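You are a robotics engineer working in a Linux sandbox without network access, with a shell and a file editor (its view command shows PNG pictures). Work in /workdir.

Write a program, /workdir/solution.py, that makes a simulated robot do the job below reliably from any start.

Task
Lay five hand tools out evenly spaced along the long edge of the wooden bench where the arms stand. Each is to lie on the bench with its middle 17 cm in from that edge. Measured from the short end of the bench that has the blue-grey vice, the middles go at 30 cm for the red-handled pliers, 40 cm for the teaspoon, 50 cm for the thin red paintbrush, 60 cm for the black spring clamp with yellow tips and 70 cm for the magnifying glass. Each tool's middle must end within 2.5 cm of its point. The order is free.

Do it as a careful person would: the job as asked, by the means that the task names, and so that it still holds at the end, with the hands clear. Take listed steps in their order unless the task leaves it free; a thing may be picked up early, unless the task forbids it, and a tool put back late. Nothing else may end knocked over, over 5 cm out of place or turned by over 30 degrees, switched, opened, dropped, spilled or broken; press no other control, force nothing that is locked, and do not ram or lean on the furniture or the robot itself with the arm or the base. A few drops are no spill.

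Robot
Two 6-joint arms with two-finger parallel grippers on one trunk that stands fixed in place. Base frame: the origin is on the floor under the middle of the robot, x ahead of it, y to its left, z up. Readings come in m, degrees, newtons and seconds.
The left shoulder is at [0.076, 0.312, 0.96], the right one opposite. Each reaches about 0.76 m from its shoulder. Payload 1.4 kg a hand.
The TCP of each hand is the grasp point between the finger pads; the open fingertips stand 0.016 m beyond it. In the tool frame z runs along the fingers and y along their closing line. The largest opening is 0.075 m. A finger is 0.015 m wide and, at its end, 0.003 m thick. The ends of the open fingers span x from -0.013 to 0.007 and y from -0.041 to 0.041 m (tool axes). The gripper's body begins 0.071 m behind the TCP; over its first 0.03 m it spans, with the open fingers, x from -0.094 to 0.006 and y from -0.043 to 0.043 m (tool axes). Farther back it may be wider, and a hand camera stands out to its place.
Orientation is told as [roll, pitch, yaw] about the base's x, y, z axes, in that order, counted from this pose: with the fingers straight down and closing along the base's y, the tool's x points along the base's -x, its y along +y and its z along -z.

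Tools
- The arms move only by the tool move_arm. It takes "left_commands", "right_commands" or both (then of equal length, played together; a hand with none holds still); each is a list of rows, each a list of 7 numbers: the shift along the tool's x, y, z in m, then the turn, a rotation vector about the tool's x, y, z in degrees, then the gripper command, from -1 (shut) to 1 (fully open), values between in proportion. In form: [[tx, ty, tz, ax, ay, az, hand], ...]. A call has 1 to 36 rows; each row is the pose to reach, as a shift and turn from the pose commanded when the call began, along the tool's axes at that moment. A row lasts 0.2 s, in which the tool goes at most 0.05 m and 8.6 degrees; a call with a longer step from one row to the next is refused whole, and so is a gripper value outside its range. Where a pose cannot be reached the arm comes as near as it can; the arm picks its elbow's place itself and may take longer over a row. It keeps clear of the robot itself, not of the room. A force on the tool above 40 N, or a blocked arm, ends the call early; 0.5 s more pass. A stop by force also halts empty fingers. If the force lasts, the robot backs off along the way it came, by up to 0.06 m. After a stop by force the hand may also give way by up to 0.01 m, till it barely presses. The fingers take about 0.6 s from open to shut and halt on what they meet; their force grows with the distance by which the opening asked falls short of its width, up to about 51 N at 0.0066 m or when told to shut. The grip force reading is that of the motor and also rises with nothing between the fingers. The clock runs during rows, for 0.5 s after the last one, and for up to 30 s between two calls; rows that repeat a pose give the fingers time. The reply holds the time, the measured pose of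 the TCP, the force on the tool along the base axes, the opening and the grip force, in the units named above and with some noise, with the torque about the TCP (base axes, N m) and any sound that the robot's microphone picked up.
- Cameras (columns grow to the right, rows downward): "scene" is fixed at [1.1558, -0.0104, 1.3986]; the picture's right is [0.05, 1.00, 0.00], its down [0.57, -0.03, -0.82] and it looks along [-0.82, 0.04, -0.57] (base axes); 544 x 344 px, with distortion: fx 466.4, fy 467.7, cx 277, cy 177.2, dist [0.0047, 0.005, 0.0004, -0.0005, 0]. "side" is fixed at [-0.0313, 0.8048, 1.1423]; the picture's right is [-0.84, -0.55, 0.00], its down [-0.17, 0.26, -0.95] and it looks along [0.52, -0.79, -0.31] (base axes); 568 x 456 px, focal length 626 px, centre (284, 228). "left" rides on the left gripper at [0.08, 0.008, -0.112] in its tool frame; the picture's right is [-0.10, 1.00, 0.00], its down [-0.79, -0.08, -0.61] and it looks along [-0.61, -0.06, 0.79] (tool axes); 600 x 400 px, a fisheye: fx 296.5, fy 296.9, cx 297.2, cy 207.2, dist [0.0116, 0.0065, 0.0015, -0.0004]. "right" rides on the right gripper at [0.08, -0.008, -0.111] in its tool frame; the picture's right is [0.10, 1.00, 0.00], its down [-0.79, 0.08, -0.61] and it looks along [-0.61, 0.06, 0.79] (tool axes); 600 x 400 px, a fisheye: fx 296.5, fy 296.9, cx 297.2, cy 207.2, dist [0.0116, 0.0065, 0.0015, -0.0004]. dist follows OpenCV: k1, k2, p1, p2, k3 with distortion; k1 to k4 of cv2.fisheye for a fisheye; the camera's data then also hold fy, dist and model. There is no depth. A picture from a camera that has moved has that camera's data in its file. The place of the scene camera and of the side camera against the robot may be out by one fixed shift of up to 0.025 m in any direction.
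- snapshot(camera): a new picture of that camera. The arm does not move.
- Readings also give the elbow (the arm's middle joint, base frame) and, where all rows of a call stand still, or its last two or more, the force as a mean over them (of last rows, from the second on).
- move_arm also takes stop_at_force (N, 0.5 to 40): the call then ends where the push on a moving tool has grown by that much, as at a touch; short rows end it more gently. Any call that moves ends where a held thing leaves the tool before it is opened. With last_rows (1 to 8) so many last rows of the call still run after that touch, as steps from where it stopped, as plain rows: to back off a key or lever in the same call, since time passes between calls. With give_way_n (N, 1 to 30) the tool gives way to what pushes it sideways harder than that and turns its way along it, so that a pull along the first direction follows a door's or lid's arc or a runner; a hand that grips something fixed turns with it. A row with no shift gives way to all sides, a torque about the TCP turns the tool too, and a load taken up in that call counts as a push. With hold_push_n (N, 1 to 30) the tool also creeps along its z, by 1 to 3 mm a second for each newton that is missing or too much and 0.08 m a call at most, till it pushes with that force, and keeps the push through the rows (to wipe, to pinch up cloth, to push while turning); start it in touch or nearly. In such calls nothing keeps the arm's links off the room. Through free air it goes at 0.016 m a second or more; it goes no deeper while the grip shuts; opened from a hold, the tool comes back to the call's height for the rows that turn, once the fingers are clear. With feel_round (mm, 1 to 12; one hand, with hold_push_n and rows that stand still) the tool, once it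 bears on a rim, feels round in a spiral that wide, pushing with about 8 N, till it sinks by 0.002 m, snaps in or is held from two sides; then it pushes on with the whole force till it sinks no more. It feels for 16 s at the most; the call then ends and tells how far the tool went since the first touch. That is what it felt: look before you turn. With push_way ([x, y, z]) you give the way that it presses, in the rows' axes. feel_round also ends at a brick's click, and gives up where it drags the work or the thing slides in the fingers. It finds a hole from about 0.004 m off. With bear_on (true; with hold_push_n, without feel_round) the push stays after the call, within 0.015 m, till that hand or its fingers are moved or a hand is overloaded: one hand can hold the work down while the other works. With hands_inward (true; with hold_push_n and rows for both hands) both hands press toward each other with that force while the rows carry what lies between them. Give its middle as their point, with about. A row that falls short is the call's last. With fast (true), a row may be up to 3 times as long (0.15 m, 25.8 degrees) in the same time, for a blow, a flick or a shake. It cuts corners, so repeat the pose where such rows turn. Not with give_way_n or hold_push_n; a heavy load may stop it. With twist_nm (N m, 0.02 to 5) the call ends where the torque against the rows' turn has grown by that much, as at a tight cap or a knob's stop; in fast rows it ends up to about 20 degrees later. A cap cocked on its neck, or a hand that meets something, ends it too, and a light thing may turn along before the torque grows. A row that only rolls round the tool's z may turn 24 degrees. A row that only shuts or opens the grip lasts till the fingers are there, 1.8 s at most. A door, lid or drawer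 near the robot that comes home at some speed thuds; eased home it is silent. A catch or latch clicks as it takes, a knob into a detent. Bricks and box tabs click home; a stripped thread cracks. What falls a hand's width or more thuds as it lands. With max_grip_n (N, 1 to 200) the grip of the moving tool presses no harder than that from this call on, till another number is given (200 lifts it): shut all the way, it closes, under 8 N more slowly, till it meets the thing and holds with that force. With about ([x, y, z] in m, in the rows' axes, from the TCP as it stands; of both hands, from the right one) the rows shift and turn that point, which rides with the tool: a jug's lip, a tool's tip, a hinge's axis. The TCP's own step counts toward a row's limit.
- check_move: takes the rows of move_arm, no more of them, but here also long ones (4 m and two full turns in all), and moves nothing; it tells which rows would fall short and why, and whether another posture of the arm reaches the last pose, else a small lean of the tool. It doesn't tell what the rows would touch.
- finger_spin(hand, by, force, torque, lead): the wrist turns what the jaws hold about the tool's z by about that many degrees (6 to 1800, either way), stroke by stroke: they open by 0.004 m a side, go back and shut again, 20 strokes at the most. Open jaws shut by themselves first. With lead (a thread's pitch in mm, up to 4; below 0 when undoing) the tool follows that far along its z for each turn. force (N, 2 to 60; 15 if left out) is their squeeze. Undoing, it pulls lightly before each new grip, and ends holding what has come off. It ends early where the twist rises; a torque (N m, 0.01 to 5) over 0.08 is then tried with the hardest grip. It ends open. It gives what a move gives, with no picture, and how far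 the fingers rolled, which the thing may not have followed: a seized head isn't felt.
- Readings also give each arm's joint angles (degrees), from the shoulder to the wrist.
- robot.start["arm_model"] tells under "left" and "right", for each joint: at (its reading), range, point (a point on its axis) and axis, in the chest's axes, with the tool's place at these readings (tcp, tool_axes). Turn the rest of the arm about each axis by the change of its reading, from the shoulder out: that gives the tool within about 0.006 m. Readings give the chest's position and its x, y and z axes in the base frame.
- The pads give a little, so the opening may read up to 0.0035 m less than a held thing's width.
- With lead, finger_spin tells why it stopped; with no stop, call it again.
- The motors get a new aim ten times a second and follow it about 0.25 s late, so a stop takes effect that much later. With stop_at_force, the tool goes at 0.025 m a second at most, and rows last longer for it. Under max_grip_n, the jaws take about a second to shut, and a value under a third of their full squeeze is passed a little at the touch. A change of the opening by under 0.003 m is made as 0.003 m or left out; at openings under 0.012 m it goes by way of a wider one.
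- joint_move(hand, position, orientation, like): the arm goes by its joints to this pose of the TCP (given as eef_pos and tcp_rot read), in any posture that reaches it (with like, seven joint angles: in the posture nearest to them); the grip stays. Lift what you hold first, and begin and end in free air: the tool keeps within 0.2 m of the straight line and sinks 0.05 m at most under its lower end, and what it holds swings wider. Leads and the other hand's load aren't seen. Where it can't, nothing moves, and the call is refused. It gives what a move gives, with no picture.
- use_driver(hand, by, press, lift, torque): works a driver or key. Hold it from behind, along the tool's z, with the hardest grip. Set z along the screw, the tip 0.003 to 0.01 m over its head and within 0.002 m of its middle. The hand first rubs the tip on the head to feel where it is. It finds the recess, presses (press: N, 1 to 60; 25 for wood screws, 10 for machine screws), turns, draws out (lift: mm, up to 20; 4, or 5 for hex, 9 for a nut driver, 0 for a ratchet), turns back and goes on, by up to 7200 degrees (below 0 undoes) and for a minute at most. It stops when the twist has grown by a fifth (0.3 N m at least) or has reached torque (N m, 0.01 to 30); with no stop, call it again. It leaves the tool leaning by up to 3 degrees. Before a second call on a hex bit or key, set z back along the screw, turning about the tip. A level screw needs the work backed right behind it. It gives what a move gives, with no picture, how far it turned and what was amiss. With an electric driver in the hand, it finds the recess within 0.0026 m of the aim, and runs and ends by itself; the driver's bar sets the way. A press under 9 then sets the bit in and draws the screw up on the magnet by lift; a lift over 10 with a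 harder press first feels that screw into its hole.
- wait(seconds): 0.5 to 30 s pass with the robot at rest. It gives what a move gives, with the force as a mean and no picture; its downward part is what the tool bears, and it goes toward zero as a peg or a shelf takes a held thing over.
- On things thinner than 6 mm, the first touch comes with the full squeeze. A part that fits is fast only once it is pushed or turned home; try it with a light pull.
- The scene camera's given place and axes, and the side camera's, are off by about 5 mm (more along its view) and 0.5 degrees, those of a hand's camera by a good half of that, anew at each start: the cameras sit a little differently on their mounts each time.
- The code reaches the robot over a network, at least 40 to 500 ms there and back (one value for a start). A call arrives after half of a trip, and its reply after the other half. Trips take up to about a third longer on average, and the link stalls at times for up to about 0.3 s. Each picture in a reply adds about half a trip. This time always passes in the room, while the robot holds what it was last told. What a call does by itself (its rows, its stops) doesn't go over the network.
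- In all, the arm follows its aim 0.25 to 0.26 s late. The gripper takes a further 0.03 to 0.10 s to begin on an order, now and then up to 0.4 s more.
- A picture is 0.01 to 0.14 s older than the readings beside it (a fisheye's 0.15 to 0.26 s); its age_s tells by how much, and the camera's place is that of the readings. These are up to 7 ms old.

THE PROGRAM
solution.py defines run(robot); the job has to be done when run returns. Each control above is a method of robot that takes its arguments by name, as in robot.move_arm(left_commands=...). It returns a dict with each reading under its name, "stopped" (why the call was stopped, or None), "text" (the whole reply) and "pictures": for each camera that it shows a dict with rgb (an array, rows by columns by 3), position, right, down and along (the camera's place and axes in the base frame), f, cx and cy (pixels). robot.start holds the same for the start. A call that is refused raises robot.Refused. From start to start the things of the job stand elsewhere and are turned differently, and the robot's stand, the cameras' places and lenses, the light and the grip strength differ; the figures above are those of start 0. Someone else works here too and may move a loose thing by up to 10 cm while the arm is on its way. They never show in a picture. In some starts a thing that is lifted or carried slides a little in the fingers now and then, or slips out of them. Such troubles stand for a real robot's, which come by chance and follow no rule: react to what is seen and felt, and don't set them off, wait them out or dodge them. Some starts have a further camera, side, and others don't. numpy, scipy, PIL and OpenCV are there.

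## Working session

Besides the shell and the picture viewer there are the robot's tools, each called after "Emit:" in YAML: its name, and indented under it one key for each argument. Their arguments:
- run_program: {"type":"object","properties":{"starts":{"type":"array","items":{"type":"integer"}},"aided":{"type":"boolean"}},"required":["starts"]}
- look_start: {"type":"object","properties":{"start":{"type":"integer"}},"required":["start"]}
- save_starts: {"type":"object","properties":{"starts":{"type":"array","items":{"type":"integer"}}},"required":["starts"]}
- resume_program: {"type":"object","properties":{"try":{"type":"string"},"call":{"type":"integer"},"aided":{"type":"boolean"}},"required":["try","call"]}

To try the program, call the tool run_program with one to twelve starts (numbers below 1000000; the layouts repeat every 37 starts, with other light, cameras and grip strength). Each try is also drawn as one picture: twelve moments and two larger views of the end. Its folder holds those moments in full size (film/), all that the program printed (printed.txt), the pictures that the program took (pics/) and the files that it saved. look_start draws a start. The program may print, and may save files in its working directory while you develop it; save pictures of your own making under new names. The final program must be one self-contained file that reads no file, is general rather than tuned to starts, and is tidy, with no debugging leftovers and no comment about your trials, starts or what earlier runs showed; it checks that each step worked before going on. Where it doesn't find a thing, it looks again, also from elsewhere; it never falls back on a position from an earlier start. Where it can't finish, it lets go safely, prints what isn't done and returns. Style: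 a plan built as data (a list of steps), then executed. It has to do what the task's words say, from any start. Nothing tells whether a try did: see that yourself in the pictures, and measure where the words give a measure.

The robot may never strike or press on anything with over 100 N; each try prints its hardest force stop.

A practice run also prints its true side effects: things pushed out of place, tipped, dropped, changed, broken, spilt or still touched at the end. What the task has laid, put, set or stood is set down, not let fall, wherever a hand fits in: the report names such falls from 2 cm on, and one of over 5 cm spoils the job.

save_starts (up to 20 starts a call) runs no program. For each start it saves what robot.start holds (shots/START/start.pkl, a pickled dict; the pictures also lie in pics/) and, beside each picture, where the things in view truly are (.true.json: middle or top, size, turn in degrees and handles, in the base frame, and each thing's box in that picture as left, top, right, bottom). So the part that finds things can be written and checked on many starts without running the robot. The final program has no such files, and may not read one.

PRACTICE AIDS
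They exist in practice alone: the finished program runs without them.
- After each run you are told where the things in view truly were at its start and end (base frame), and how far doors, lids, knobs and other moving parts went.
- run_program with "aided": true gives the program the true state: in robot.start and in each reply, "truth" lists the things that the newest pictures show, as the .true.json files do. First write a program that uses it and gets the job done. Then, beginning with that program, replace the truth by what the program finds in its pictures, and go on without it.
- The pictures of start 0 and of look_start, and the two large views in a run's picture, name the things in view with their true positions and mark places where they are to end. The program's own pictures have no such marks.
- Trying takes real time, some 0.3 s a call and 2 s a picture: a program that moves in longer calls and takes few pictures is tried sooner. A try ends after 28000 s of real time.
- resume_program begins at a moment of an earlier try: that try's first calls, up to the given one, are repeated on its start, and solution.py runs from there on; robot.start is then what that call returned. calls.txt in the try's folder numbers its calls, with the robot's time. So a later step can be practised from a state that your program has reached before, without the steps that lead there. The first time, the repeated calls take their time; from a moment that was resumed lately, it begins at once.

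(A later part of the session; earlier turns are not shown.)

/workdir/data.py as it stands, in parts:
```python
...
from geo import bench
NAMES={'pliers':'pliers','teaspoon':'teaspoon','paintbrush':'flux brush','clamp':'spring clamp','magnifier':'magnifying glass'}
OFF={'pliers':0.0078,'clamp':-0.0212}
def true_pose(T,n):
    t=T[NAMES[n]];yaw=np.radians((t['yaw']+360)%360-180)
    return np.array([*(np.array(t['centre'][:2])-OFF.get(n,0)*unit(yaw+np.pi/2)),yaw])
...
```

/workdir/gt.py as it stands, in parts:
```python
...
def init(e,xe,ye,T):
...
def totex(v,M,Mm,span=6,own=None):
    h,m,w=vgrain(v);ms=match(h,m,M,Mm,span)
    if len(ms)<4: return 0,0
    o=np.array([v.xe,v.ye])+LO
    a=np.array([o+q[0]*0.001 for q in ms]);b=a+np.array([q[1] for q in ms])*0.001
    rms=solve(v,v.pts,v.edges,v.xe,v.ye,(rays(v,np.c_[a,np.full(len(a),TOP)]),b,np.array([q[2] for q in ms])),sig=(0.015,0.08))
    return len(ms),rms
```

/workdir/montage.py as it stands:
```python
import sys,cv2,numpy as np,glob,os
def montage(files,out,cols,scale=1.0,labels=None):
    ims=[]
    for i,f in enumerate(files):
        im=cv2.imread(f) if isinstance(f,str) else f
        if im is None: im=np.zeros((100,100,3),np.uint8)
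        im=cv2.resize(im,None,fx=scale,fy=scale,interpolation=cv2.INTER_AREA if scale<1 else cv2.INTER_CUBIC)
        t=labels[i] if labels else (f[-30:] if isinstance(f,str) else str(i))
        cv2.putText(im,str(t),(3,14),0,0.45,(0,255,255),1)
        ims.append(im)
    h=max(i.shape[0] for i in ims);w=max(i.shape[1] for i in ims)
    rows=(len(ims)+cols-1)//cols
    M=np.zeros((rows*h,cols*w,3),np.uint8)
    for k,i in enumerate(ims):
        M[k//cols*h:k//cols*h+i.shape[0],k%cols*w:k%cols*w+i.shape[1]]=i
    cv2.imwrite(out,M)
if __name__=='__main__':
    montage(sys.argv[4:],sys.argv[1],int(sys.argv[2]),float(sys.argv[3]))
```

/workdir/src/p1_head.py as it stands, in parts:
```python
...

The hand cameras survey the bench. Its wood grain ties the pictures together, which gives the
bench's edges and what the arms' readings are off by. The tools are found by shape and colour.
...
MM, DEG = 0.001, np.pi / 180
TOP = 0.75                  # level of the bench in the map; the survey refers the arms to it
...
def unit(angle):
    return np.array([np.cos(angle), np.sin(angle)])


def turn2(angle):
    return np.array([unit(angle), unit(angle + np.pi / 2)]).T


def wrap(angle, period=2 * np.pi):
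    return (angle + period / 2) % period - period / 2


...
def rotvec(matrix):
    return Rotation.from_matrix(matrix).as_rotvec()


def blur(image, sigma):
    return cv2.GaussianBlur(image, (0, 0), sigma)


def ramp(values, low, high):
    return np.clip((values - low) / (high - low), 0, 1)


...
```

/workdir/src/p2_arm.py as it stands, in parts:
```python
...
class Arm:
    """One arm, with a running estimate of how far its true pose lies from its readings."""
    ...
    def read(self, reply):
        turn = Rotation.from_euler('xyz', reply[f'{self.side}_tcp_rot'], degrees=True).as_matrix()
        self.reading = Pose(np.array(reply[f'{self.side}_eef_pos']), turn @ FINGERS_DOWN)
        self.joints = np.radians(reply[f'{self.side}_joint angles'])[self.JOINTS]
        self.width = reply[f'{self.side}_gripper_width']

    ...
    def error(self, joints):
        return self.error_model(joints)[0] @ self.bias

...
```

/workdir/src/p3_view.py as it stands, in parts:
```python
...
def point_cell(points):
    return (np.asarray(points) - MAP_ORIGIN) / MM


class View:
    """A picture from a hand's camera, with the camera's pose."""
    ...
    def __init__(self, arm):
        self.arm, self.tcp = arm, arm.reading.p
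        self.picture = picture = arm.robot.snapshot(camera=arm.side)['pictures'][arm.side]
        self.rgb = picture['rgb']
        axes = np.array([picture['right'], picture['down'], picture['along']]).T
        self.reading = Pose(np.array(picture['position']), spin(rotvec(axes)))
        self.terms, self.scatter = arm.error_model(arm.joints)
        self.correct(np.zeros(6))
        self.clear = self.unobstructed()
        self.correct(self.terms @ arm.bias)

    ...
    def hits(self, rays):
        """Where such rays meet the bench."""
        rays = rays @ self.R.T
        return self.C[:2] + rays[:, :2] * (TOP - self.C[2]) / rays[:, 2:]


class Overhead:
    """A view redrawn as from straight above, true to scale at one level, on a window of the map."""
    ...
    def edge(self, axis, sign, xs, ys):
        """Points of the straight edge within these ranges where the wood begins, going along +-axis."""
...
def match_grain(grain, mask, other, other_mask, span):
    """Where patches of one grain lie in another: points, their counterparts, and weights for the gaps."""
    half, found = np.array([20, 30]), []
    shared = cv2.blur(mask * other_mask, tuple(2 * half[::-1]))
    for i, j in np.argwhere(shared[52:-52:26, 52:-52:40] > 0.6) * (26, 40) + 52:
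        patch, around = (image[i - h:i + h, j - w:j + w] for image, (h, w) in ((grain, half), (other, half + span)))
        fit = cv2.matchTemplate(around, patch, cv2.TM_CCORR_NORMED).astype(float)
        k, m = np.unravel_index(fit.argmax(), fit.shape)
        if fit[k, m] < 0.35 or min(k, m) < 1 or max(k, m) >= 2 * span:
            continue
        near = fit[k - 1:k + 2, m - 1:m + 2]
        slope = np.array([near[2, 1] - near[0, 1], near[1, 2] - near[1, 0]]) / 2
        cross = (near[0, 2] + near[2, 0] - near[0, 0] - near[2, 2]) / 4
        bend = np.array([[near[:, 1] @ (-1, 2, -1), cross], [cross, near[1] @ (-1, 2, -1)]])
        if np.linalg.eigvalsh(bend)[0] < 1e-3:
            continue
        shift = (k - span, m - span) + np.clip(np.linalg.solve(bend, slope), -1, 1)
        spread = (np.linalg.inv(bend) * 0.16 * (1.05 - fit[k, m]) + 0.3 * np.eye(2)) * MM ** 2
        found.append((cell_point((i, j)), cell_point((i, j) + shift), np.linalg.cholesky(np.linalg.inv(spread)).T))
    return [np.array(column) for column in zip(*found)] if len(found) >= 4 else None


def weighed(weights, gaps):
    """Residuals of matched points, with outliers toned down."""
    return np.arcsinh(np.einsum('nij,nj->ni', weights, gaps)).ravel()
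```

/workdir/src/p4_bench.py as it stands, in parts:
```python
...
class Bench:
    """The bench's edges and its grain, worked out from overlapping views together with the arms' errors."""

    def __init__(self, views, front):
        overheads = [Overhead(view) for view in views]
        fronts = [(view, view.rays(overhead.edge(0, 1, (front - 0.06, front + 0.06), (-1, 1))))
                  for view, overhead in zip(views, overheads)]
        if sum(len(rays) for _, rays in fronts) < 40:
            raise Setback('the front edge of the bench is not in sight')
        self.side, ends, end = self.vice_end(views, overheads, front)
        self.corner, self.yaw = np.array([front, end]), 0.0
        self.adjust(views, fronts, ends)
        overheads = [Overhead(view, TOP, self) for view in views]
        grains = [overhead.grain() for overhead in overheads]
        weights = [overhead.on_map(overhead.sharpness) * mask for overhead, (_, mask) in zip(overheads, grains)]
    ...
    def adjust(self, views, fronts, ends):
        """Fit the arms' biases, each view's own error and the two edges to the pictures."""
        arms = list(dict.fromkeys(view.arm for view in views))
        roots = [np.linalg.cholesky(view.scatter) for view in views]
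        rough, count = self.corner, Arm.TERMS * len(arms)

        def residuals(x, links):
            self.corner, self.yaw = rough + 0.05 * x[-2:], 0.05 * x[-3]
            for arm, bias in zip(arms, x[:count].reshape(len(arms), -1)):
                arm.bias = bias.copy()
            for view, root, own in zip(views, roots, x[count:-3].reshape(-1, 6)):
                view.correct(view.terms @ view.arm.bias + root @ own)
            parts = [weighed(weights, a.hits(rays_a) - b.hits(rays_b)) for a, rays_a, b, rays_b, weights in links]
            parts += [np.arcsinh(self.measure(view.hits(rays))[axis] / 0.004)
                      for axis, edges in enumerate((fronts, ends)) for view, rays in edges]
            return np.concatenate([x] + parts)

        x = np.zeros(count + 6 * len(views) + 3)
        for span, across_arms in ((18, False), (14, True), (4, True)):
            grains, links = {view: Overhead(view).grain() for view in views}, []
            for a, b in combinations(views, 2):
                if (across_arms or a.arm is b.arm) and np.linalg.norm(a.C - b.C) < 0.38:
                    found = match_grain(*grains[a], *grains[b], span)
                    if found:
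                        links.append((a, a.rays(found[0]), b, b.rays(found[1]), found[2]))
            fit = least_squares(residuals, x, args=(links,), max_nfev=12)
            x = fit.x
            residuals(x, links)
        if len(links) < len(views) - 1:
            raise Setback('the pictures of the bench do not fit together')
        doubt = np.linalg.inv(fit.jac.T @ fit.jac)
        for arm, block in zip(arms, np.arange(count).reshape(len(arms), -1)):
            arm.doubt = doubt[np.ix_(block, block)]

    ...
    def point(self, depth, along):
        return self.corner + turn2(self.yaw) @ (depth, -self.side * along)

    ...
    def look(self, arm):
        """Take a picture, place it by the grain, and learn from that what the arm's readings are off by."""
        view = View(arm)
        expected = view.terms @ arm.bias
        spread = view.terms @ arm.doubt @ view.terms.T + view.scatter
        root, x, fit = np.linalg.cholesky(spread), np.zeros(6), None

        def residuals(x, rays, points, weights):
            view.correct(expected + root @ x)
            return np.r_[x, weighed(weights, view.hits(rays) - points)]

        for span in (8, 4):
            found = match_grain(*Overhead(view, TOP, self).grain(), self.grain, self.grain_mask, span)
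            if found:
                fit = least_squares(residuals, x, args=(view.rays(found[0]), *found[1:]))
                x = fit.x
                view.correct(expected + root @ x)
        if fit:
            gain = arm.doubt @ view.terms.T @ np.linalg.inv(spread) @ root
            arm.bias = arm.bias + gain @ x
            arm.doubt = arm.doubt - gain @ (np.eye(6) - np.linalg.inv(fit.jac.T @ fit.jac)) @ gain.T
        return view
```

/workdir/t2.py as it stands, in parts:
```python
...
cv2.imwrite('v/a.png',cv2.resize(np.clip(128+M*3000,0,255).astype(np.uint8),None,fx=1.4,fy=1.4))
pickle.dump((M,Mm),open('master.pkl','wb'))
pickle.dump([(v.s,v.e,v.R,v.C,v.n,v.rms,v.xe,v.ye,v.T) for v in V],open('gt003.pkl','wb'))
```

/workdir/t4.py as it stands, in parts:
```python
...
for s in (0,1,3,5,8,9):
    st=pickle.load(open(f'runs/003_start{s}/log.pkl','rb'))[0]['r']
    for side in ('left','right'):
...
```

```bash
cd /workdir && cat > rp.py <<'E'
# offline replay and ground truth (development only)
import pickle, numpy as np, types, sys, os
import gt as G
from geo import bench as tbench
from data import true_pose
np.set_printoptions(precision=1,suppress=True,linewidth=170,floatmode='fixed')
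def load(parts=('p1_head','p2_arm','p3_view','p4_bench','p5_find','p6_plan','p7_job')):
    m=types.ModuleType('S')
    for p in parts:
        if os.path.exists(f'src/{p}.py'): exec(compile(open(f'src/{p}.py').read(),f'src/{p}.py','exec'),m.__dict__)
    return m
class Fake:
    def __init__(s,log): s.log=log;s.start=log[0][2];s.i=0
    def snapshot(s,camera): return s.log[s.i][2]
def seek(arm,i):
    """set an arm to the state of log entry i"""
    f=arm.robot;f.i=i
    arm.read([r for n,k,r in f.log[:i+1] if 'left_eef_pos' in r][-1])
def snaps(log): return [i for i,(n,k,r) in enumerate(log) if n=='snapshot']
def survey(S,path,n=8,skip=2):
    log=pickle.load(open(path+'/log.pkl','rb'));f=Fake(log)
    arms={s:S.Arm(f,s) for s in('left','right')};V=[];fr=[]
    for k,i in enumerate(snaps(log)[:n+skip]):
        a=arms[log[i][1]['camera']];seek(a,i);v=S.View(a);v.i=i
        if k<skip: fr.append(np.median(S.Overhead(v).edge(0,1,(0.15,0.6),(-1,1))[:,0]))
        else: V.append(v)
    return log,arms,V,np.mean(fr)
MASTER=None
def truecam(path,log,i):
    global MASTER
    fn=path+'/gt.pkl';C=pickle.load(open(fn,'rb')) if os.path.exists(fn) else {}
    if i not in C:
        MASTER=MASTER or pickle.load(open('master.pkl','rb'))
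        side=log[i][1]['camera'];r=[r for n,k,r in log[:i+1] if 'left_eef_pos' in r][-1]
        xe,ye,T=tbench(log[0][2]['truth'])
        for t in log[i][2]['truth']: T[t['name']]=t
        v=G.init(dict(tag='',side=side,cam=side,r=r,pic=log[i][2]['pictures'][side]),xe,ye,T)
        for sp in(14,6,4): n,rms=G.totex(v,*MASTER,sp)
        C[i]=(v.R,v.C,n,rms);pickle.dump(C,open(fn,'wb'))
    return C[i]
E
cat > t5.py <<'E'
from rp import *
S=load()
for s in map(int,sys.argv[1:]):
    path=f'runs/004_start{s}'
    log,arms,V,fr=survey(S,path);B=S.Bench(V,fr);xe,ye,T=tbench(log[0][2]['truth'])
    Rz=np.eye(3);Rz[:2,:2]=S.turn2(-B.yaw);E=[];E0=[]
    for v in V:
        R,C,n,rms=truecam(path,log,v.i)
        to=lambda p:Rz@(p-[*B.corner,0])+[xe,ye,0]
        off=v.reading.R.T@(v.tcp-v.reading.p)
        tt=C+R@off;te=to(v.C+v.R@off)
        g=np.array([[xe+0.17,C[1]]]);ray=(np.c_[g,0.75]-C)@R
        E.append([*(te-tt)*1000,*S.rotvec(Rz@v.R@R.T)/S.DEG,*(to(np.r_[v.hits(ray)[0],0])[:2]-g[0])*1000,n]);E0.append([*(tt-v.tcp)*1000,*S.rotvec(R@v.reading.R.T)/S.DEG])
    E=np.array(E);E0=np.array(E0)
    print(s,'corner',(B.corner-[xe,ye])*1000,'L',E[:4].mean(0),'R',E[4:].mean(0),'\n     true err L',E0[:4].mean(0),'R',E0[4:].mean(0),flush=True)
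E
(python t5.py 0 1 2 3 4 5 > o1.txt & python t5.py 6 7 8 9 14 16 > o2.txt; wait); cat o1.txt o2.txt
```

```text
0 corner [ 4.2 -7.1] L [  0.2   2.3  -1.3  -0.1  -0.0  -0.0  -0.8   1.9 169.5] R [  0.4   2.9  -0.7   0.0   0.1   0.0  -0.6   3.1 197.8] 
     true err L [-2.5  3.3  1.5  0.8 -2.0 -1.0] R [-1.8  1.5 -2.9 -0.9  0.8  2.5]
1 corner [-1.7 -4.9] L [  1.0   3.4  -1.8  -0.1   0.1  -0.0  -1.1   2.8 183.2] R [  1.1   4.9  -1.7   0.1   0.1   0.0  -1.1   5.2 184.0] 
     true err L [-5.7  2.4  2.2 -1.1  1.0  2.3] R [-1.4  2.1 -0.3  1.5 -1.8 -2.0]
2 corner [ 2.0 -3.8] L [  0.8   3.3  -2.3  -0.1   0.1  -0.0  -1.5   3.0 179.5] R [  0.8   5.8  -1.6   0.0   0.1  -0.0  -1.3   5.8 183.2] 
     true err L [-3.3  2.3  2.1  2.0 -2.7 -0.8] R [ 3.0 -1.7 -3.1  0.8 -0.3 -2.5]
3 corner [-7.6 -2.8] L [  0.1   2.9  -1.5  -0.1   0.0   0.0  -1.2   2.6 184.5] R [  0.3   4.0  -0.7  -0.0   0.1   0.0  -0.9   4.0 187.8] 
     true err L [-1.6  3.3 -0.9  2.3  0.2 -0.9] R [ 0.7 -1.7 -1.8 -1.1  0.4  1.1]
4 corner [-20.6   4.2] L [  0.8   1.0  -0.9  -0.1   0.1  -0.0  -0.4   0.6 156.8] R [  1.0   0.9  -0.3   0.0   0.2   0.0  -0.4   1.1 197.2] 
     true err L [ 4.9 -3.4 -5.4  2.0  3.1  0.4] R [-1.3 -1.0  0.9 -0.2  1.5  1.9]
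5 corner [ 5.6 -2.7] L [  1.4   2.3  -2.3  -0.1   0.1  -0.0  -1.3   1.9 157.2] R [  1.3   4.9  -2.1   0.0   0.1  -0.0  -1.3   4.9 201.5] 
     true err L [-2.4 -1.0  3.3 -0.8 -0.5  0.8] R [-6.2  4.9  2.8  2.0 -2.9 -1.3]
6 corner [-3.0 -2.2] L [  0.6   2.2  -1.5  -0.1   0.1  -0.0  -0.9   1.9 184.5] R [  0.8   3.2  -0.6   0.0   0.1   0.0  -0.7   3.4 111.2] 
     true err L [-1.8  2.3  1.7  1.5  0.8 -1.0] R [-2.1  0.7  3.8 -0.7 -2.4  0.5]
7 corner [18.8 -5.5] L [  3.4   3.7  -3.5   0.3   0.5   0.1  -3.1   5.5 188.5] R [  0.8   1.5  -1.0   0.0   0.1   0.0  -0.7   1.6 185.8] 
     true err L [-1.9 -6.1  6.1 -3.2 -4.4 -0.8] R [-7.2  0.2  5.2 -0.3 -1.1  1.0]
8 corner [-2.0 -2.9] L [  0.6   3.1  -2.1  -0.1   0.0  -0.0  -1.3   2.4 158.8] R [  0.9   4.4  -1.0   0.0   0.2   0.0  -1.0   4.5 188.2] 
     true err L [ 0.9  1.2  0.8  1.5  0.0 -2.0] R [-6.5  1.0  1.9 -0.7 -0.6  3.1]
9 corner [ 1.2 -8.3] L [  0.7   2.3  -1.6  -0.1   0.0  -0.0  -0.7   1.8 160.5] R [  0.7   3.2  -1.1   0.0   0.1   0.0  -0.7   3.4 178.5] 
     true err L [ 2.2 -0.4 -0.2 -1.8 -1.0  2.4] R [-4.2  3.5  0.0 -0.7 -0.2  2.9]
14 corner [-7.1  0.3] L [  0.3   1.8  -1.4  -0.1   0.0  -0.0  -0.9   1.4 164.5] R [  0.4   2.6  -0.8   0.0   0.1   0.0  -0.6   2.7 204.0] 
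     true err L [-0.2 -0.2  0.7  2.5  0.7 -0.9] R [-1.1  4.7  0.7  0.5 -1.2 -2.5]
16 corner [-8.6 -3.0] L [  0.4   1.6  -0.3  -0.1   0.1   0.0  -0.5   1.2 176.8] R [  0.4   1.1   0.3  -0.0   0.1  -0.0  -0.1   1.1 166.5] 
     true err L [ 2.4 -0.4 -1.1 -0.1  1.6 -0.5] R [ 1.0  0.3 -3.1 -1.6  0.7  0.9]
```

```bash
cd /workdir && python - <<'E'
import re
s=open('src/p4_bench.py').read()
s=s.replace("""            parts = [weighed(weights, a.hits(rays_a) - b.hits(rays_b)) for a, rays_a, b, rays_b, weights in links]
""","""            scale = height / np.mean([view.C[2] - TOP for view in views])
            parts = [weighed(weights * scale, a.hits(rays_a) - b.hits(rays_b))
                     for a, rays_a, b, rays_b, weights in links]
""").replace("""        rough, count = self.corner, Arm.TERMS * len(arms)
""","""        rough, count = self.corner, Arm.TERMS * len(arms)
        height = np.mean([view.C[2] - TOP for view in views])
""").replace("max_nfev=12)","max_nfev=40, ftol=1e-5)")
open('src/p4_bench.py','w').write(s)
E
cat > t6.py <<'E'
from rp import *
S=load()
ls=S.least_squares
def l2(*a,**k):
    r=ls(*a,**k);print('  nfev',r.nfev,'cost %.0f'%r.cost,len(r.fun),'prior %.1f'%(r.x@r.x),[(len(l[1]),'%.1f'%np.sqrt(np.mean(S.weighed(l[4],l[0].hits(l[1])-l[2].hits(l[3]))**2))) for l in k['args'][0]]);return r
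S.least_squares=l2
for s in (4,7):
    log,arms,V,fr=survey(S,f'runs/004_start{s}');B=S.Bench(V,fr);print(B.corner*1000,[(a.error(a.joints)*[1000,1000,1000,57,57,57]) for a in arms.values()])
E
python t6.py
```

```text
  nfev 10 cost 543 1845 prior 24.8 [(64, '0.3'), (30, '2.1'), (72, '0.7'), (33, '2.4'), (67, '1.1'), (106, '0.3'), (23, '1.0'), (93, '0.4'), (20, '1.0'), (79, '0.6')]
  nfev 7 cost 229 3559 prior 30.3 [(90, '0.3'), (95, '0.2'), (105, '0.3'), (100, '0.3'), (76, '0.4'), (112, '0.4'), (64, '0.4'), (76, '0.4'), (61, '0.6'), (88, '0.4'), (127, '0.4'), (106, '0.3'), (84, '0.4'), (100, '0.4'), (66, '0.5'), (94, '0.6')]
  nfev 4 cost 180 3489 prior 31.2 [(91, '0.3'), (94, '0.2'), (106, '0.3'), (98, '0.3'), (72, '0.4'), (110, '0.4'), (61, '0.3'), (75, '0.3'), (55, '0.4'), (83, '0.3'), (124, '0.4'), (107, '0.4'), (80, '0.4'), (99, '0.4'), (66, '0.4'), (88, '0.3')]
[309.8 545.9] [array([-6.2, 11.5, -5.9,  4.1,  1.7,  0.9]), array([-13.0,  -2.2,   1.5,  -1.6,   1.7,   2.5])]
  nfev 13 cost 732 1950 prior 165.5 [(37, '1.1'), (29, '2.2'), (45, '1.9'), (10, '2.8'), (15, '2.3'), (112, '0.3'), (86, '0.4'), (104, '0.3'), (83, '0.4'), (108, '0.4')]
  nfev 23 cost 863 2268 prior 195.4 [(87, '0.8'), (40, '1.5'), (54, '1.4'), (21, '2.3'), (12, '1.9'), (32, '1.7'), (6, '2.3'), (5, '2.2'), (7, '1.5'), (10, '1.7'), (13, '1.9'), (122, '0.3'), (88, '0.4'), (107, '0.3'), (81, '0.4'), (103, '0.3')]
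  nfev 7 cost 109 2022 prior 37.8 [(82, '0.3'), (25, '0.6'), (38, '0.5'), (7, '0.5'), (11, '1.1'), (116, '0.3'), (88, '0.3'), (106, '0.3'), (82, '0.3'), (110, '0.3')]
[352.2 635.8] [array([  8.4, -18.3,   4.8,  -5.5,  -1.0,  -1.4]), array([ 5.2, -4.5,  4.4, -0.2, -1.0,  0.1])]
```

```bash
cd /workdir && python - <<'E'
s=open('src/p4_bench.py').read()
s=s.replace("""        for span, across_arms in ((18, False), (14, True), (4, True)):
""","""        for span, apart, across_arms in self.ROUNDS:
""").replace("np.linalg.norm(a.C - b.C) < 0.38","np.linalg.norm(a.C - b.C) < apart").replace('''errors."""

    def __init__''','''errors."""

    # Rounds of matching: how far a patch may be off (mm), how far apart two views may be, whether of different arms.
    ROUNDS = [(30, 0.22, False), (14, 0.22, False), (20, 0.22, True), (6, 0.38, True)]

    def __init__''').replace("for span in (8, 4):","for span in (14, 4):")
open('src/p4_bench.py','w').write(s)
s=open('src/p3_view.py').read()
s=s.replace("shared[52:-52:26, 52:-52:40] > 0.6) * (26, 40) + 52","shared[60:-60:26, 60:-60:40] > 0.6) * (26, 40) + 60")
open('src/p3_view.py','w').write(s)
E
python t6.py; (python t5.py 0 1 2 3 4 5 > o1.txt & python t5.py 6 7 8 9 14 16 > o2.txt; wait); cat o1.txt o2.txt | grep corner
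```

```text
  nfev 11 cost 134 1809 prior 26.6 [(85, '0.4'), (98, '0.5'), (101, '0.4'), (103, '0.4'), (89, '0.3'), (93, '0.6')]
  nfev 5 cost 103 1899 prior 27.2 [(84, '0.4'), (100, '0.3'), (112, '0.3'), (114, '0.3'), (110, '0.4'), (94, '0.5')]
  nfev 7 cost 139 2141 prior 28.8 [(83, '0.4'), (100, '0.3'), (112, '0.4'), (120, '0.4'), (115, '0.4'), (110, '0.4'), (95, '0.6')]
  nfev 4 cost 181 3541 prior 30.7 [(86, '0.3'), (94, '0.2'), (102, '0.3'), (95, '0.3'), (75, '0.4'), (112, '0.3'), (60, '0.3'), (75, '0.3'), (58, '0.4'), (87, '0.3'), (128, '0.4'), (115, '0.3'), (87, '0.4'), (102, '0.3'), (66, '0.4'), (93, '0.5')]
[310.2 546.1] [array([-6.2, 11.6, -5.8,  4.1,  1.7,  0.9]), array([-13.0,  -2.2,   1.7,  -1.6,   1.7,   2.5])]
  nfev 11 cost 509 1694 prior 40.0 [(82, '0.4'), (59, '2.0'), (46, '2.0'), (110, '0.4'), (100, '0.3'), (104, '0.3')]
  nfev 7 cost 98 2052 prior 40.3 [(108, '0.3'), (127, '0.4'), (95, '0.4'), (121, '0.3'), (117, '0.3'), (112, '0.3')]
  nfev 7 cost 169 2666 prior 40.6 [(113, '0.4'), (135, '0.5'), (100, '0.4'), (90, '0.4'), (80, '0.5'), (116, '0.5'), (121, '0.3'), (118, '0.3'), (114, '0.3')]
  nfev 4 cost 209 3868 prior 41.8 [(115, '0.3'), (112, '0.3'), (132, '0.3'), (89, '0.4'), (82, '0.4'), (99, '0.3'), (79, '0.3'), (91, '0.4'), (64, '0.4'), (86, '0.3'), (123, '0.4'), (121, '0.3'), (91, '0.4'), (107, '0.3'), (84, '0.3'), (113, '0.3')]
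[353.5 634.0] [array([  7.7, -21.0,   5.0,  -5.7,  -1.2,  -1.5]), array([ 6.1, -3.4,  4.0, -0.1, -1.0,  0.1])]
0 corner [ 4.7 -6.3] L [  0.1   1.9  -0.9  -0.1  -0.0   0.0  -0.6   1.5 169.5] R [  0.2   1.8   0.0  -0.0   0.1   0.0  -0.2   1.7 197.8] 
1 corner [-1.2 -3.7] L [  0.9   2.5  -1.2  -0.1   0.1  -0.0  -0.9   2.1 183.2] R [  0.9   3.2  -1.1   0.1   0.1   0.0  -0.8   3.6 184.0] 
2 corner [ 2.1 -3.3] L [  0.9   3.1  -2.0  -0.1   0.1  -0.0  -1.4   2.7 179.5] R [  0.8   5.1  -1.4   0.0   0.2   0.0  -1.3   5.2 183.2] 
3 corner [-7.5 -1.6] L [  0.1   2.2  -0.9  -0.1   0.1   0.0  -0.9   1.9 184.5] R [  0.2   2.5  -0.1  -0.0   0.1   0.0  -0.6   2.5 187.8] 
4 corner [-19.8   6.1] L [  0.5  -0.2   0.2  -0.1   0.1   0.0   0.2  -0.4 156.8] R [  0.7  -1.7   0.8   0.0   0.2   0.0   0.3  -1.6 197.2] 
5 corner [ 6.4 -1.9] L [  0.9   1.9  -1.9  -0.1   0.0  -0.0  -0.9   1.4 157.2] R [  1.0   3.5  -1.3   0.0   0.1  -0.0  -0.9   3.6 201.5] 
6 corner [-2.9 -1.6] L [  0.5   1.8  -1.1  -0.1   0.1  -0.0  -0.7   1.5 184.5] R [  0.6   2.4  -0.1  -0.0   0.1   0.0  -0.4   2.4 111.2] 
7 corner [23.5 -6.0] L [  0.8   1.8  -0.9  -0.1   0.1  -0.0  -0.7   1.5 188.5] R [  0.8   2.5  -1.0   0.0   0.1   0.0  -0.7   2.7 185.8] 
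8 corner [-1.7 -1.9] L [  0.5   2.4  -1.5  -0.1   0.0  -0.0  -0.9   1.8 158.8] R [  0.6   3.1  -0.7   0.0   0.1   0.0  -0.7   3.2 188.2] 
9 corner [ 2.0 -6.7] L [  0.4   1.2  -0.7  -0.1   0.0  -0.0  -0.3   0.9 160.5] R [  0.6   1.0  -0.1   0.0   0.1   0.0  -0.3   1.1 178.5] 
14 corner [-6.4  1.4] L [  0.2   1.0  -0.6  -0.1   0.0  -0.0  -0.5   0.7 164.5] R [  0.2   0.9  -0.2   0.0   0.1   0.0  -0.3   1.0 204.0] 
16 corner [-7.9 -1.4] L [  0.3   0.5   0.4  -0.1   0.1   0.0  -0.1   0.2 176.8] R [  0.3  -0.9   0.8  -0.0   0.1   0.0   0.2  -1.0 166.5] 
```

```bash
cd /workdir && cat > src/p5_find.py <<'E'
# ---------------------------------------------------------------- the tools

COLOURS = ('red', 'yellow', 'black', 'steel')
TOOL_LEVEL = TOP + 0.008
Place = namedtuple('Place', 'xy yaw')       # a tool's middle, and the way from its head to its handle


class Tool:
    """A tool's point in the row, its shape, the cues that tell it, and where it may be gripped.

    The shape is one half of the tool, in mm: coloured chains of ellipsoids, each given as
    (along, across, height, radius, half height).
    """

    def __init__(self, name, along, parts, cues, least, grips, middle=0):
        self.name, self.along, self.cues, self.least = name, along, cues, least
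        self.grips, self.middle = np.array(grips) * MM, np.array([0, middle * MM])
        self.parts = [(colour, np.array(chain) * (1, side, 1, 1, 1) * MM) for colour, chain in parts for side in (1, -1)]
        self.balls = np.vstack([np.linspace(a, b, 2 + int(np.linalg.norm(b - a) / 0.008))
                                for _, chain in self.parts for a, b in zip(chain, chain[1:])])

    def discs(self, place):
        """The tool's footprint, as rows of x, y and radius."""
        return np.c_[place.xy + self.balls[:, :2] @ turn2(place.yaw).T, self.balls[:, 3]]

    def width(self, grip):
        near = self.balls[np.abs(self.balls[:, 0] - grip) < 0.01]
        return 2 * (near[:, 1] + near[:, 3]).max()

    def draw(self, yaw, lean, cell):
        """Masks by colour of the tool as an Overhead shows it; lean is the shift per height there."""
        size, fine = 2 * int(0.115 / cell) + 1, 3
        labels = np.zeros((size * fine, size * fine), np.uint8)
        circle = unit(np.linspace(0, 2 * np.pi, 16, endpoint=False)).T
        leaning = (circle @ lean)[:, None]
        for colour, chain in self.parts:
            radius, half = chain[:, 3, None, None], chain[:, 4, None, None]
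            centres = chain[:, :2] @ turn2(yaw).T + np.outer(TOP + chain[:, 2] - TOOL_LEVEL, lean)
            rims = centres[:, None] + (radius ** 2 * circle + half ** 2 * leaning * lean) / np.hypot(radius, half * leaning)
            rims = ((rims[..., ::-1] / cell + size / 2) * fine * 16 - 8).round().astype(np.int32)
            for pair in zip(rims, rims[1:]):
                cv2.fillConvexPoly(labels, cv2.convexHull(np.vstack(pair)), COLOURS.index(colour) + 1, shift=4)
        return {colour: cv2.resize(np.float32(labels == COLOURS.index(colour) + 1), (size, size), interpolation=cv2.INTER_AREA)
                for colour in {colour for colour, _ in self.parts}}

    def template(self, yaw, lean, cell):
        """Weights on the cue maps that sum to a high score where the tool lies, and its outline."""
        masks = self.draw(yaw, lean, cell)
        body = sum(masks.values())
        outside = (1 - 2 * blur(body, 0.0015 / cell)).clip(0)
        weights = {}
        for colour in self.cues.keys() & COLOURS:
            own = masks.get(colour, body)
            around = blur(own, 0.006 / cell) * outside
            weights[colour] = self.cues[colour] * (own / own.sum() - (colour in masks) * around / around.sum())
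        gx, gy = np.gradient(blur(body, max(0.6, MM / cell)))
        scale = self.cues['edge'] / (gx * gx + gy * gy).sum()
        weights['cos'], weights['sin'] = scale * (gx * gx - gy * gy), scale * 2 * gx * gy
        return weights, body


# The more striking tools come first: each is wiped from the pictures before the next is sought.
TOOLS = [
    Tool('pliers', 0.30, grips=(0, 10, -8, 20), middle=4, least=0.3, cues=dict(red=0.5, steel=0.1, edge=0.4), parts=[
        ('steel', [(-82, 0, 8, 5, 3), (-63, 0, 8, 12, 4), (-43, 0, 8, 12, 5)]),
        ('steel', [(-35, 5, 8, 5.5, 5), (-16, 12.5, 8, 5.5, 5)]),
        ('red', [(-8, 14.5, 8, 7, 8), (20, 19, 8, 6.5, 7.5), (50, 20.8, 8, 6.5, 7.5), (81, 20.7, 8, 6, 7)])]),
    Tool('spring clamp', 0.60, grips=(-12, -25, 0), middle=-11, least=0.25, cues=dict(yellow=0.5, black=0.15, edge=0.35), parts=[
        ('black', [(-62, 10, 12, 5, 9), (-46, 18, 12, 5.5, 11), (-20, 20.5, 12, 5.5, 11), (0, 22.5, 12, 5.5, 11),
                   (30, 27.5, 12, 5.5, 11), (64, 35, 12, 4.5, 9)]),
        ('black', [(0, 0, 12, 7, 10), (0, 16, 12, 10, 6)]),
        ('yellow', [(-72, 4, 12, 4, 12), (-60, 4, 12, 4, 12)]),
        ('yellow', [(41, 37.5, 13, 5, 13), (71, 41.5, 13, 5, 13)])]),
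    Tool('magnifying glass', 0.70, grips=(5, 15, 25), least=0.3, cues=dict(black=0.4, edge=0.6), parts=[
        ('black', [(*((-53.5, 0) + 39 * unit(angle)), 7, 2.5, 6) for angle in np.linspace(0, np.pi, 13)]),
        ('black', [(-10, 0, 8, 6, 6), (15, 0, 8, 7, 7), (60, 0, 9, 9.5, 9.5), (86, 0, 9, 9.5, 9.5)])]),
    Tool('paintbrush', 0.50, grips=(-5, -20, 10, -35), least=0.3, cues=dict(red=0.5, steel=0.05, yellow=0.1, edge=0.35), parts=[
        ('yellow', [(-80, 0, 3, 0.8, 0.8), (-70, 0, 3, 2.7, 2.7), (-65, 0, 3, 2.3, 2.3)]),
        ('steel', [(-62, 0, 3, 2.3, 2.3), (-44, 0, 3, 2.8, 2.8)]),
        ('red', [(-41, 0, 3, 2.8, 2.8), (-10, 0, 3.4, 3.4, 3.4), (79, 0, 2, 1.8, 1.8)])]),
    Tool('teaspoon', 0.40, grips=(5, -5, 20), least=0.25, cues=dict(steel=0.4, edge=0.6, red=-0.6, yellow=-0.3), parts=[
        ('steel', [(-26, 0, 11, 2, 1), (-10, 0, 13, 2, 1), (25, 0, 9, 3.5, 1), (66, 0, 2, 4, 1)]),
        ('steel', [(-63, 0, 8, 7, 1), (-53, 0, 7, 13, 4), (-46, 0, 7, 14.5, 5), (-39, 0, 8, 13, 4), (-31, 0, 9, 7, 1)])]),
]


# ---------------------------------------------------------------- finding the tools

Fit = namedtuple('Fit', 'score seen place')


class Cues(Overhead):
    """Maps of the tools' colours and of edges, for tools on the bench or lifted off it."""

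    def __init__(self, view, bench, lift=0):
        super().__init__(view, TOOL_LEVEL + lift, bench)
        light, red, yellow = np.moveaxis(self.colour - self.wood, -1, 0)
        gx, gy = np.gradient(blur(self.colour, 0.8) * np.float32([1, 2, 1.5]), axis=(0, 1))
        energy = blur(cv2.dilate((gx * gx + gy * gy).sum(-1), np.ones((5, 5))), 1) + 0.035 ** 2
        maps = dict(red=ramp(red, 0.08, 0.35), yellow=ramp(yellow - red, 0.12, 0.45),
                    black=ramp(-light - 2 * red, 0.15, 0.7) * (1 - ramp(red, 0.08, 0.35)),
                    steel=ramp(np.abs(light) - 2.5 * red - yellow.clip(0), 0.1, 0.5),
                    cos=(gx * gx - gy * gy).sum(-1) / energy, sin=2 * (gx * gy).sum(-1) / energy)
        self.maps = {name: np.float32(values * self.seen) for name, values in maps.items()}

    def sample(self, values, points):
        cells = np.float32(point_cell(points) - self.low)
        return cv2.remap(np.float32(values), cells[None, :, 1], cells[None, :, 0], cv2.INTER_LINEAR)[0]

    def lean(self, place):
        return (place.xy - self.foot) / self.height

    def scorer(self, tool, place):
        """A function that tells how well the tool fits at places near this one."""
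        weights, body = tool.template(place.yaw, self.lean(place), MM)
        terms = []
        for name, kernel in weights.items():
            cells = np.argwhere(np.abs(kernel) > 0.03 * np.abs(kernel).max())
            terms.append((self.maps[name], (cells - len(body) // 2) * MM @ turn2(place.yaw), kernel[tuple(cells.T)]))
        return lambda at: sum(self.sample(values, at.xy + points @ turn2(at.yaw).T) @ kernel for values, points, kernel in terms)

    def share(self, values, tool, place):
        """The mean of a map over the tool's footprint."""
        return self.sample(values, tool.discs(place)[:, :2]).mean()

    def wipe(self, tool, place):
        """Clear the maps where this tool shows."""
        body = sum(tool.draw(place.yaw, self.lean(place), MM).values())
        row, column = point_cell(place.xy) - self.low - len(body) // 2
        body = cv2.warpAffine(cv2.dilate(body, np.ones((7, 7))), np.float32([[1, 0, column], [0, 1, row]]), self.seen.shape[::-1])
        for values in self.maps.values():
            values *= 1 - body


def refine(cues, tool, place):
    """The best fit of a tool near a place, in the views that show it sharpest."""
    cues = sorted(cues, key=lambda cue: -cue.share(cue.sharpness, tool, place))[:3]
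    weights = np.array([cue.share(cue.sharpness, tool, place) for cue in cues]) + 1e-9
    weights /= weights.sum()
    scorers = [cue.scorer(tool, place) for cue in cues]

    def fit(at):
        return weights @ [scorer(at) for scorer in scorers], at

    moves = np.array([(1, 0, 0), (0, 1, 0), (0, 0, 1), (0, 0.5, 0.5), (0, 0.5, -0.5)])
    score, place = fit(place)
    for step in (0.004, 0.002, 0.001, 0.0005):
        for _ in range(4):
            best = max((fit(Place(place.xy + turn2(place.yaw) @ move[:2], place.yaw + move[2] / 0.06))
                        for move in np.vstack([moves, -moves]) * step), key=lambda pair: pair[0])
            if best[0] <= score:
                break
            score, place = best
    seen = weights @ [cue.share(cue.seen, tool, place) for cue in cues]
    return Fit(score / max(seen, 0.7), seen, place)


def search(cues, tool, centre, extent, yaws):
    """The best fit of a tool whose middle lies within centre +- extent, at one of these yaws."""
    cell, border = 2 * MM, int(0.115 / (2 * MM))
    count = (2 * np.array(extent) / cell).astype(int) + 2 * border
    origin = np.array(centre) - extent - border * cell
    shape = [fft.next_fast_len(int(n), True) for n in count]

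    def coarse(values, cue):
        row, column = point_cell(origin) - cue.low
        return cv2.warpAffine(blur(values, 0.7), np.float32([[2, 0, column], [0, 2, row]]), shape[::-1],
                              flags=cv2.INTER_LINEAR | cv2.WARP_INVERSE_MAP)

    total = sum(coarse(cue.sharpness, cue) for cue in cues) + 1e-6
    spectra = {name: fft.rfft2(sum(coarse(cue.maps[name] * cue.sharpness, cue) for cue in cues) / total)
               for name in cues[0].maps}
    lean = np.mean([cue.lean(Place(centre, 0)) for cue in cues], 0) * (1, len(cues) == 1)
    scores = []
    for yaw in yaws:
        weights, _ = tool.template(yaw, lean, cell)
        score = fft.irfft2(sum(spectra[name] * fft.rfft2(kernel, shape).conj() for name, kernel in weights.items()), shape)
        scores.append(score[:count[0] - 2 * border, :count[1] - 2 * border])
    best, best_yaw = np.max(scores, 0), np.asarray(yaws)[np.argmax(scores, 0)]
    peaks = sorted(map(tuple, np.argwhere(best >= ndimage.maximum_filter(best, 9))), key=lambda peak: -best[peak])
    fits = [refine(cues, tool, Place(origin + (np.array(peak) + border) * cell, best_yaw[peak])) for peak in peaks[:4]]
    return max(fits, key=lambda fit: fit.score)


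E
cat > t7.py <<'E'
from rp import *
from montage import montage
import cv2,time
S=load()
TN={'pliers':'pliers','teaspoon':'teaspoon','paintbrush':'paintbrush','spring clamp':'clamp','magnifying glass':'magnifier'}
def cached(path):
    log,arms,V,fr=survey(S,path)
    fn=path+'/ba.pkl'
    if os.path.exists(fn):
        B=S.Bench.__new__(S.Bench);B.__dict__,P,A=pickle.load(open(fn,'rb'))
        for v,(C,R) in zip(V,P): v.C,v.R=C,R
        for k in arms: arms[k].bias,arms[k].doubt=A[k]
    else:
        B=S.Bench(V,fr);pickle.dump((B.__dict__,[(v.C,v.R) for v in V],{k:(a.bias,a.doubt) for k,a in arms.items()}),open(fn,'wb'))
    return log,arms,V,B
def truth(log):
    T={}
    for n,k,r in log:
        for t in r.get('truth') or []: T.setdefault(t['name'],t)
    return tbench(list(T.values()))
def tplace(B,xe,ye,T,tool):
    p=true_pose(T,TN[tool.name]);return S.Place(B.point(p[0]-xe,ye-p[1]),p[2]+B.yaw)
def err(a,b): return np.r_[(a.xy-b.xy)@S.turn2(b.yaw)*1000,S.wrap(a.yaw-b.yaw)/S.DEG]
if __name__=='__main__':
  for s in sys.argv[1:]:
    log,arms,V,B=cached(s if '/' in s else f'runs/004_start{s}');xe,ye,T=truth(log)
    t0=time.time();cues=[S.Cues(v,B) for v in V];txt=''
    for tool in S.TOOLS:
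        args=(cues,tool,(B.corner[0]+0.15,0),(0.15,0.6),np.arange(0,360,6)*S.DEG)
        f=S.search(*args)
        for c in cues: c.wipe(tool,f.place)
        g=S.search(*args)
        txt+=' | %s %.2f/%.2f %s'%(tool.name[:4],f.score,g.score,err(f.place,tplace(B,xe,ye,T,tool)))
    print(s,txt,'%.0fs'%(time.time()-t0),flush=True)
E
(python t7.py 0 1 2 3 4 5 > o1.txt & python t7.py 6 7 8 9 14 16 > o2.txt; wait); cat o1.txt o2.txt
```

```text
0  | plie 0.61/0.18 [-1.2  0.9  0.0] | spri 0.36/0.14 [2.0 2.1 0.5] | magn 0.47/0.17 [2.1 6.6 3.6] | pain 0.66/0.14 [0.2 1.8 0.0] | teas 0.43/0.35 [1.3 1.8 0.3] 11s
1  | plie 0.66/0.15 [-2.2  1.7 -0.1] | spri 0.36/0.12 [3.3 2.5 0.1] | magn 0.45/0.19 [ 2.4 10.6  3.7] | pain 0.56/0.17 [ 1.2  2.5 -0.1] | teas 0.48/0.37 [ 1.1  2.6 -0.1] 9s
2  | plie 0.62/0.16 [-3.8  2.1 -0.6] | spri 0.45/0.15 [ 2.6  4.2 -0.1] | magn 0.47/0.25 [ 4.3 11.1  3.4] | pain 0.64/0.14 [ 0.9  3.2 -0.1] | teas 0.39/0.34 [0.9 3.7 0.2] 10s
3  | plie 0.65/0.13 [-2.2  0.3 -0.2] | spri 0.44/0.10 [3.5 1.7 0.8] | magn 0.47/0.23 [1.9 8.4 4.1] | pain 0.56/0.19 [1.0 1.2 0.1] | teas 0.40/0.27 [0.8 2.3 0.3] 9s
4  | plie 0.61/0.16 [-0.3 -1.4 -0.3] | spri 0.42/0.13 [ 2.1 -1.6  0.7] | magn 0.47/0.28 [-0.1  5.2  4.0] | pain 0.55/0.17 [ 3.1 -1.9 -0.0] | teas 0.45/0.33 [ 0.1 -0.4  0.7] 10s
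5  | plie 0.60/0.19 [-2.9  1.0 -0.4] | spri 0.39/0.09 [ 1.4  1.7 -0.8] | magn 0.47/0.18 [2.6 9.6 3.7] | pain 0.58/0.15 [ 0.7  2.3 -0.1] | teas 0.38/0.30 [ 0.3  2.0 -0.4] 9s
6  | plie 0.62/0.14 [-1.5 -0.0 -0.5] | spri 0.39/0.13 [ 4.5  2.2 -0.3] | magn 0.49/0.15 [2.4 7.7 4.0] | pain 0.58/0.18 [ 0.8  2.3 -0.1] | teas 0.37/0.30 [ 1.8  1.7 -0.8] 10s
7  | plie 0.64/0.14 [-2.4  0.8 -0.2] | spri 0.44/0.10 [2.1 2.1 0.3] | magn 0.46/0.20 [1.8 9.0 3.8] | pain 0.60/0.15 [0.7 2.2 0.0] | teas 0.38/0.33 [ 2.1  1.7 -1.1] 10s
8  | plie 0.75/0.16 [-2.3  2.4 -0.5] | spri 0.38/0.11 [ 2.7  1.2 -0.2] | magn 0.45/0.20 [2.7 9.3 3.8] | pain 0.57/0.14 [ 1.3  2.2 -0.2] | teas 0.42/0.31 [1.4 2.4 0.3] 9s
9  | plie 0.62/0.14 [-1.2 -0.1 -0.5] | spri 0.44/0.16 [ 2.0  0.4 -0.2] | magn 0.48/0.29 [2.1 6.8 4.2] | pain 0.59/0.15 [ 2.4  0.1 -0.0] | teas 0.45/0.34 [ 0.9  1.2 -0.2] 10s
14  | plie 0.71/0.18 [-1.6  1.0 -0.7] | spri 0.35/0.08 [-0.1 -0.4 -0.6] | magn 0.44/0.16 [0.3 7.2 3.8] | pain 0.61/0.13 [1.8 0.2 0.5] | teas 0.39/0.30 [1.4 0.9 0.1] 9s
16  | plie 0.64/0.16 [-0.5  0.5 -0.2] | spri 0.44/0.09 [ 2.1 -1.5  0.7] | magn 0.46/0.20 [-0.4  6.0  4.8] | pain 0.68/0.17 [ 1.4  0.3 -0.5] | teas 0.37/0.27 [-3.5  1.1 -2.8] 9s
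```

```bash
cd /workdir && cat > t8.py <<'E'
from t7 import *
def show(c,tool,places,half=110,maps=()):
    ce=(S.point_cell(places[0].xy)-c.low).astype(int)
    M=np.float32([[1,0,half-ce[1]],[0,1,half-ce[0]]])*1.5;n=(int(half*3),)*2
    im=(255*(c.rgb/255)**0.6).astype(np.uint8)[...,::-1].copy();im=cv2.warpAffine(im,M,n,flags=cv2.INTER_CUBIC);raw=im.copy()
    for p,col in zip(places,[(0,255,0),(0,0,255)]):
        b=sum(tool.draw(p.yaw,c.lean(p),0.001/1.5).values());k=len(b)//2
        cs,_=cv2.findContours((b>0.5).astype(np.uint8),cv2.RETR_LIST,cv2.CHAIN_APPROX_NONE)
        o=((S.point_cell(p.xy)-c.low-ce+half)*1.5-k).round().astype(int);cv2.drawContours(im,cs,-1,col,1,offset=(int(o[1]),int(o[0])))
    out=[raw,im]
    for m in maps:
        v=np.hypot(c.maps['cos'],c.maps['sin']) if m=='edge' else c.maps[m]
        out.append(cv2.cvtColor(cv2.warpAffine((v*255).astype(np.uint8),M,n),cv2.COLOR_GRAY2BGR))
    return out
if __name__=='__main__':
  ims=[]
  for s in (1,4,8):
    log,arms,V,B=cached(f'runs/004_start{s}');xe,ye,T=truth(log)
    cues=[S.Cues(v,B) for v in V];tool=S.TOOLS[2];tp=tplace(B,xe,ye,T,tool)
    f=S.refine(cues,tool,tp);c=max(cues,key=lambda c:c.share(c.sharpness,tool,tp))
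    ims+=show(c,tool,[tp,f.place],maps=('black','edge'))
  montage(ims,'v/a.png',4)
E
python t8.py
```

```text
(no output)
```

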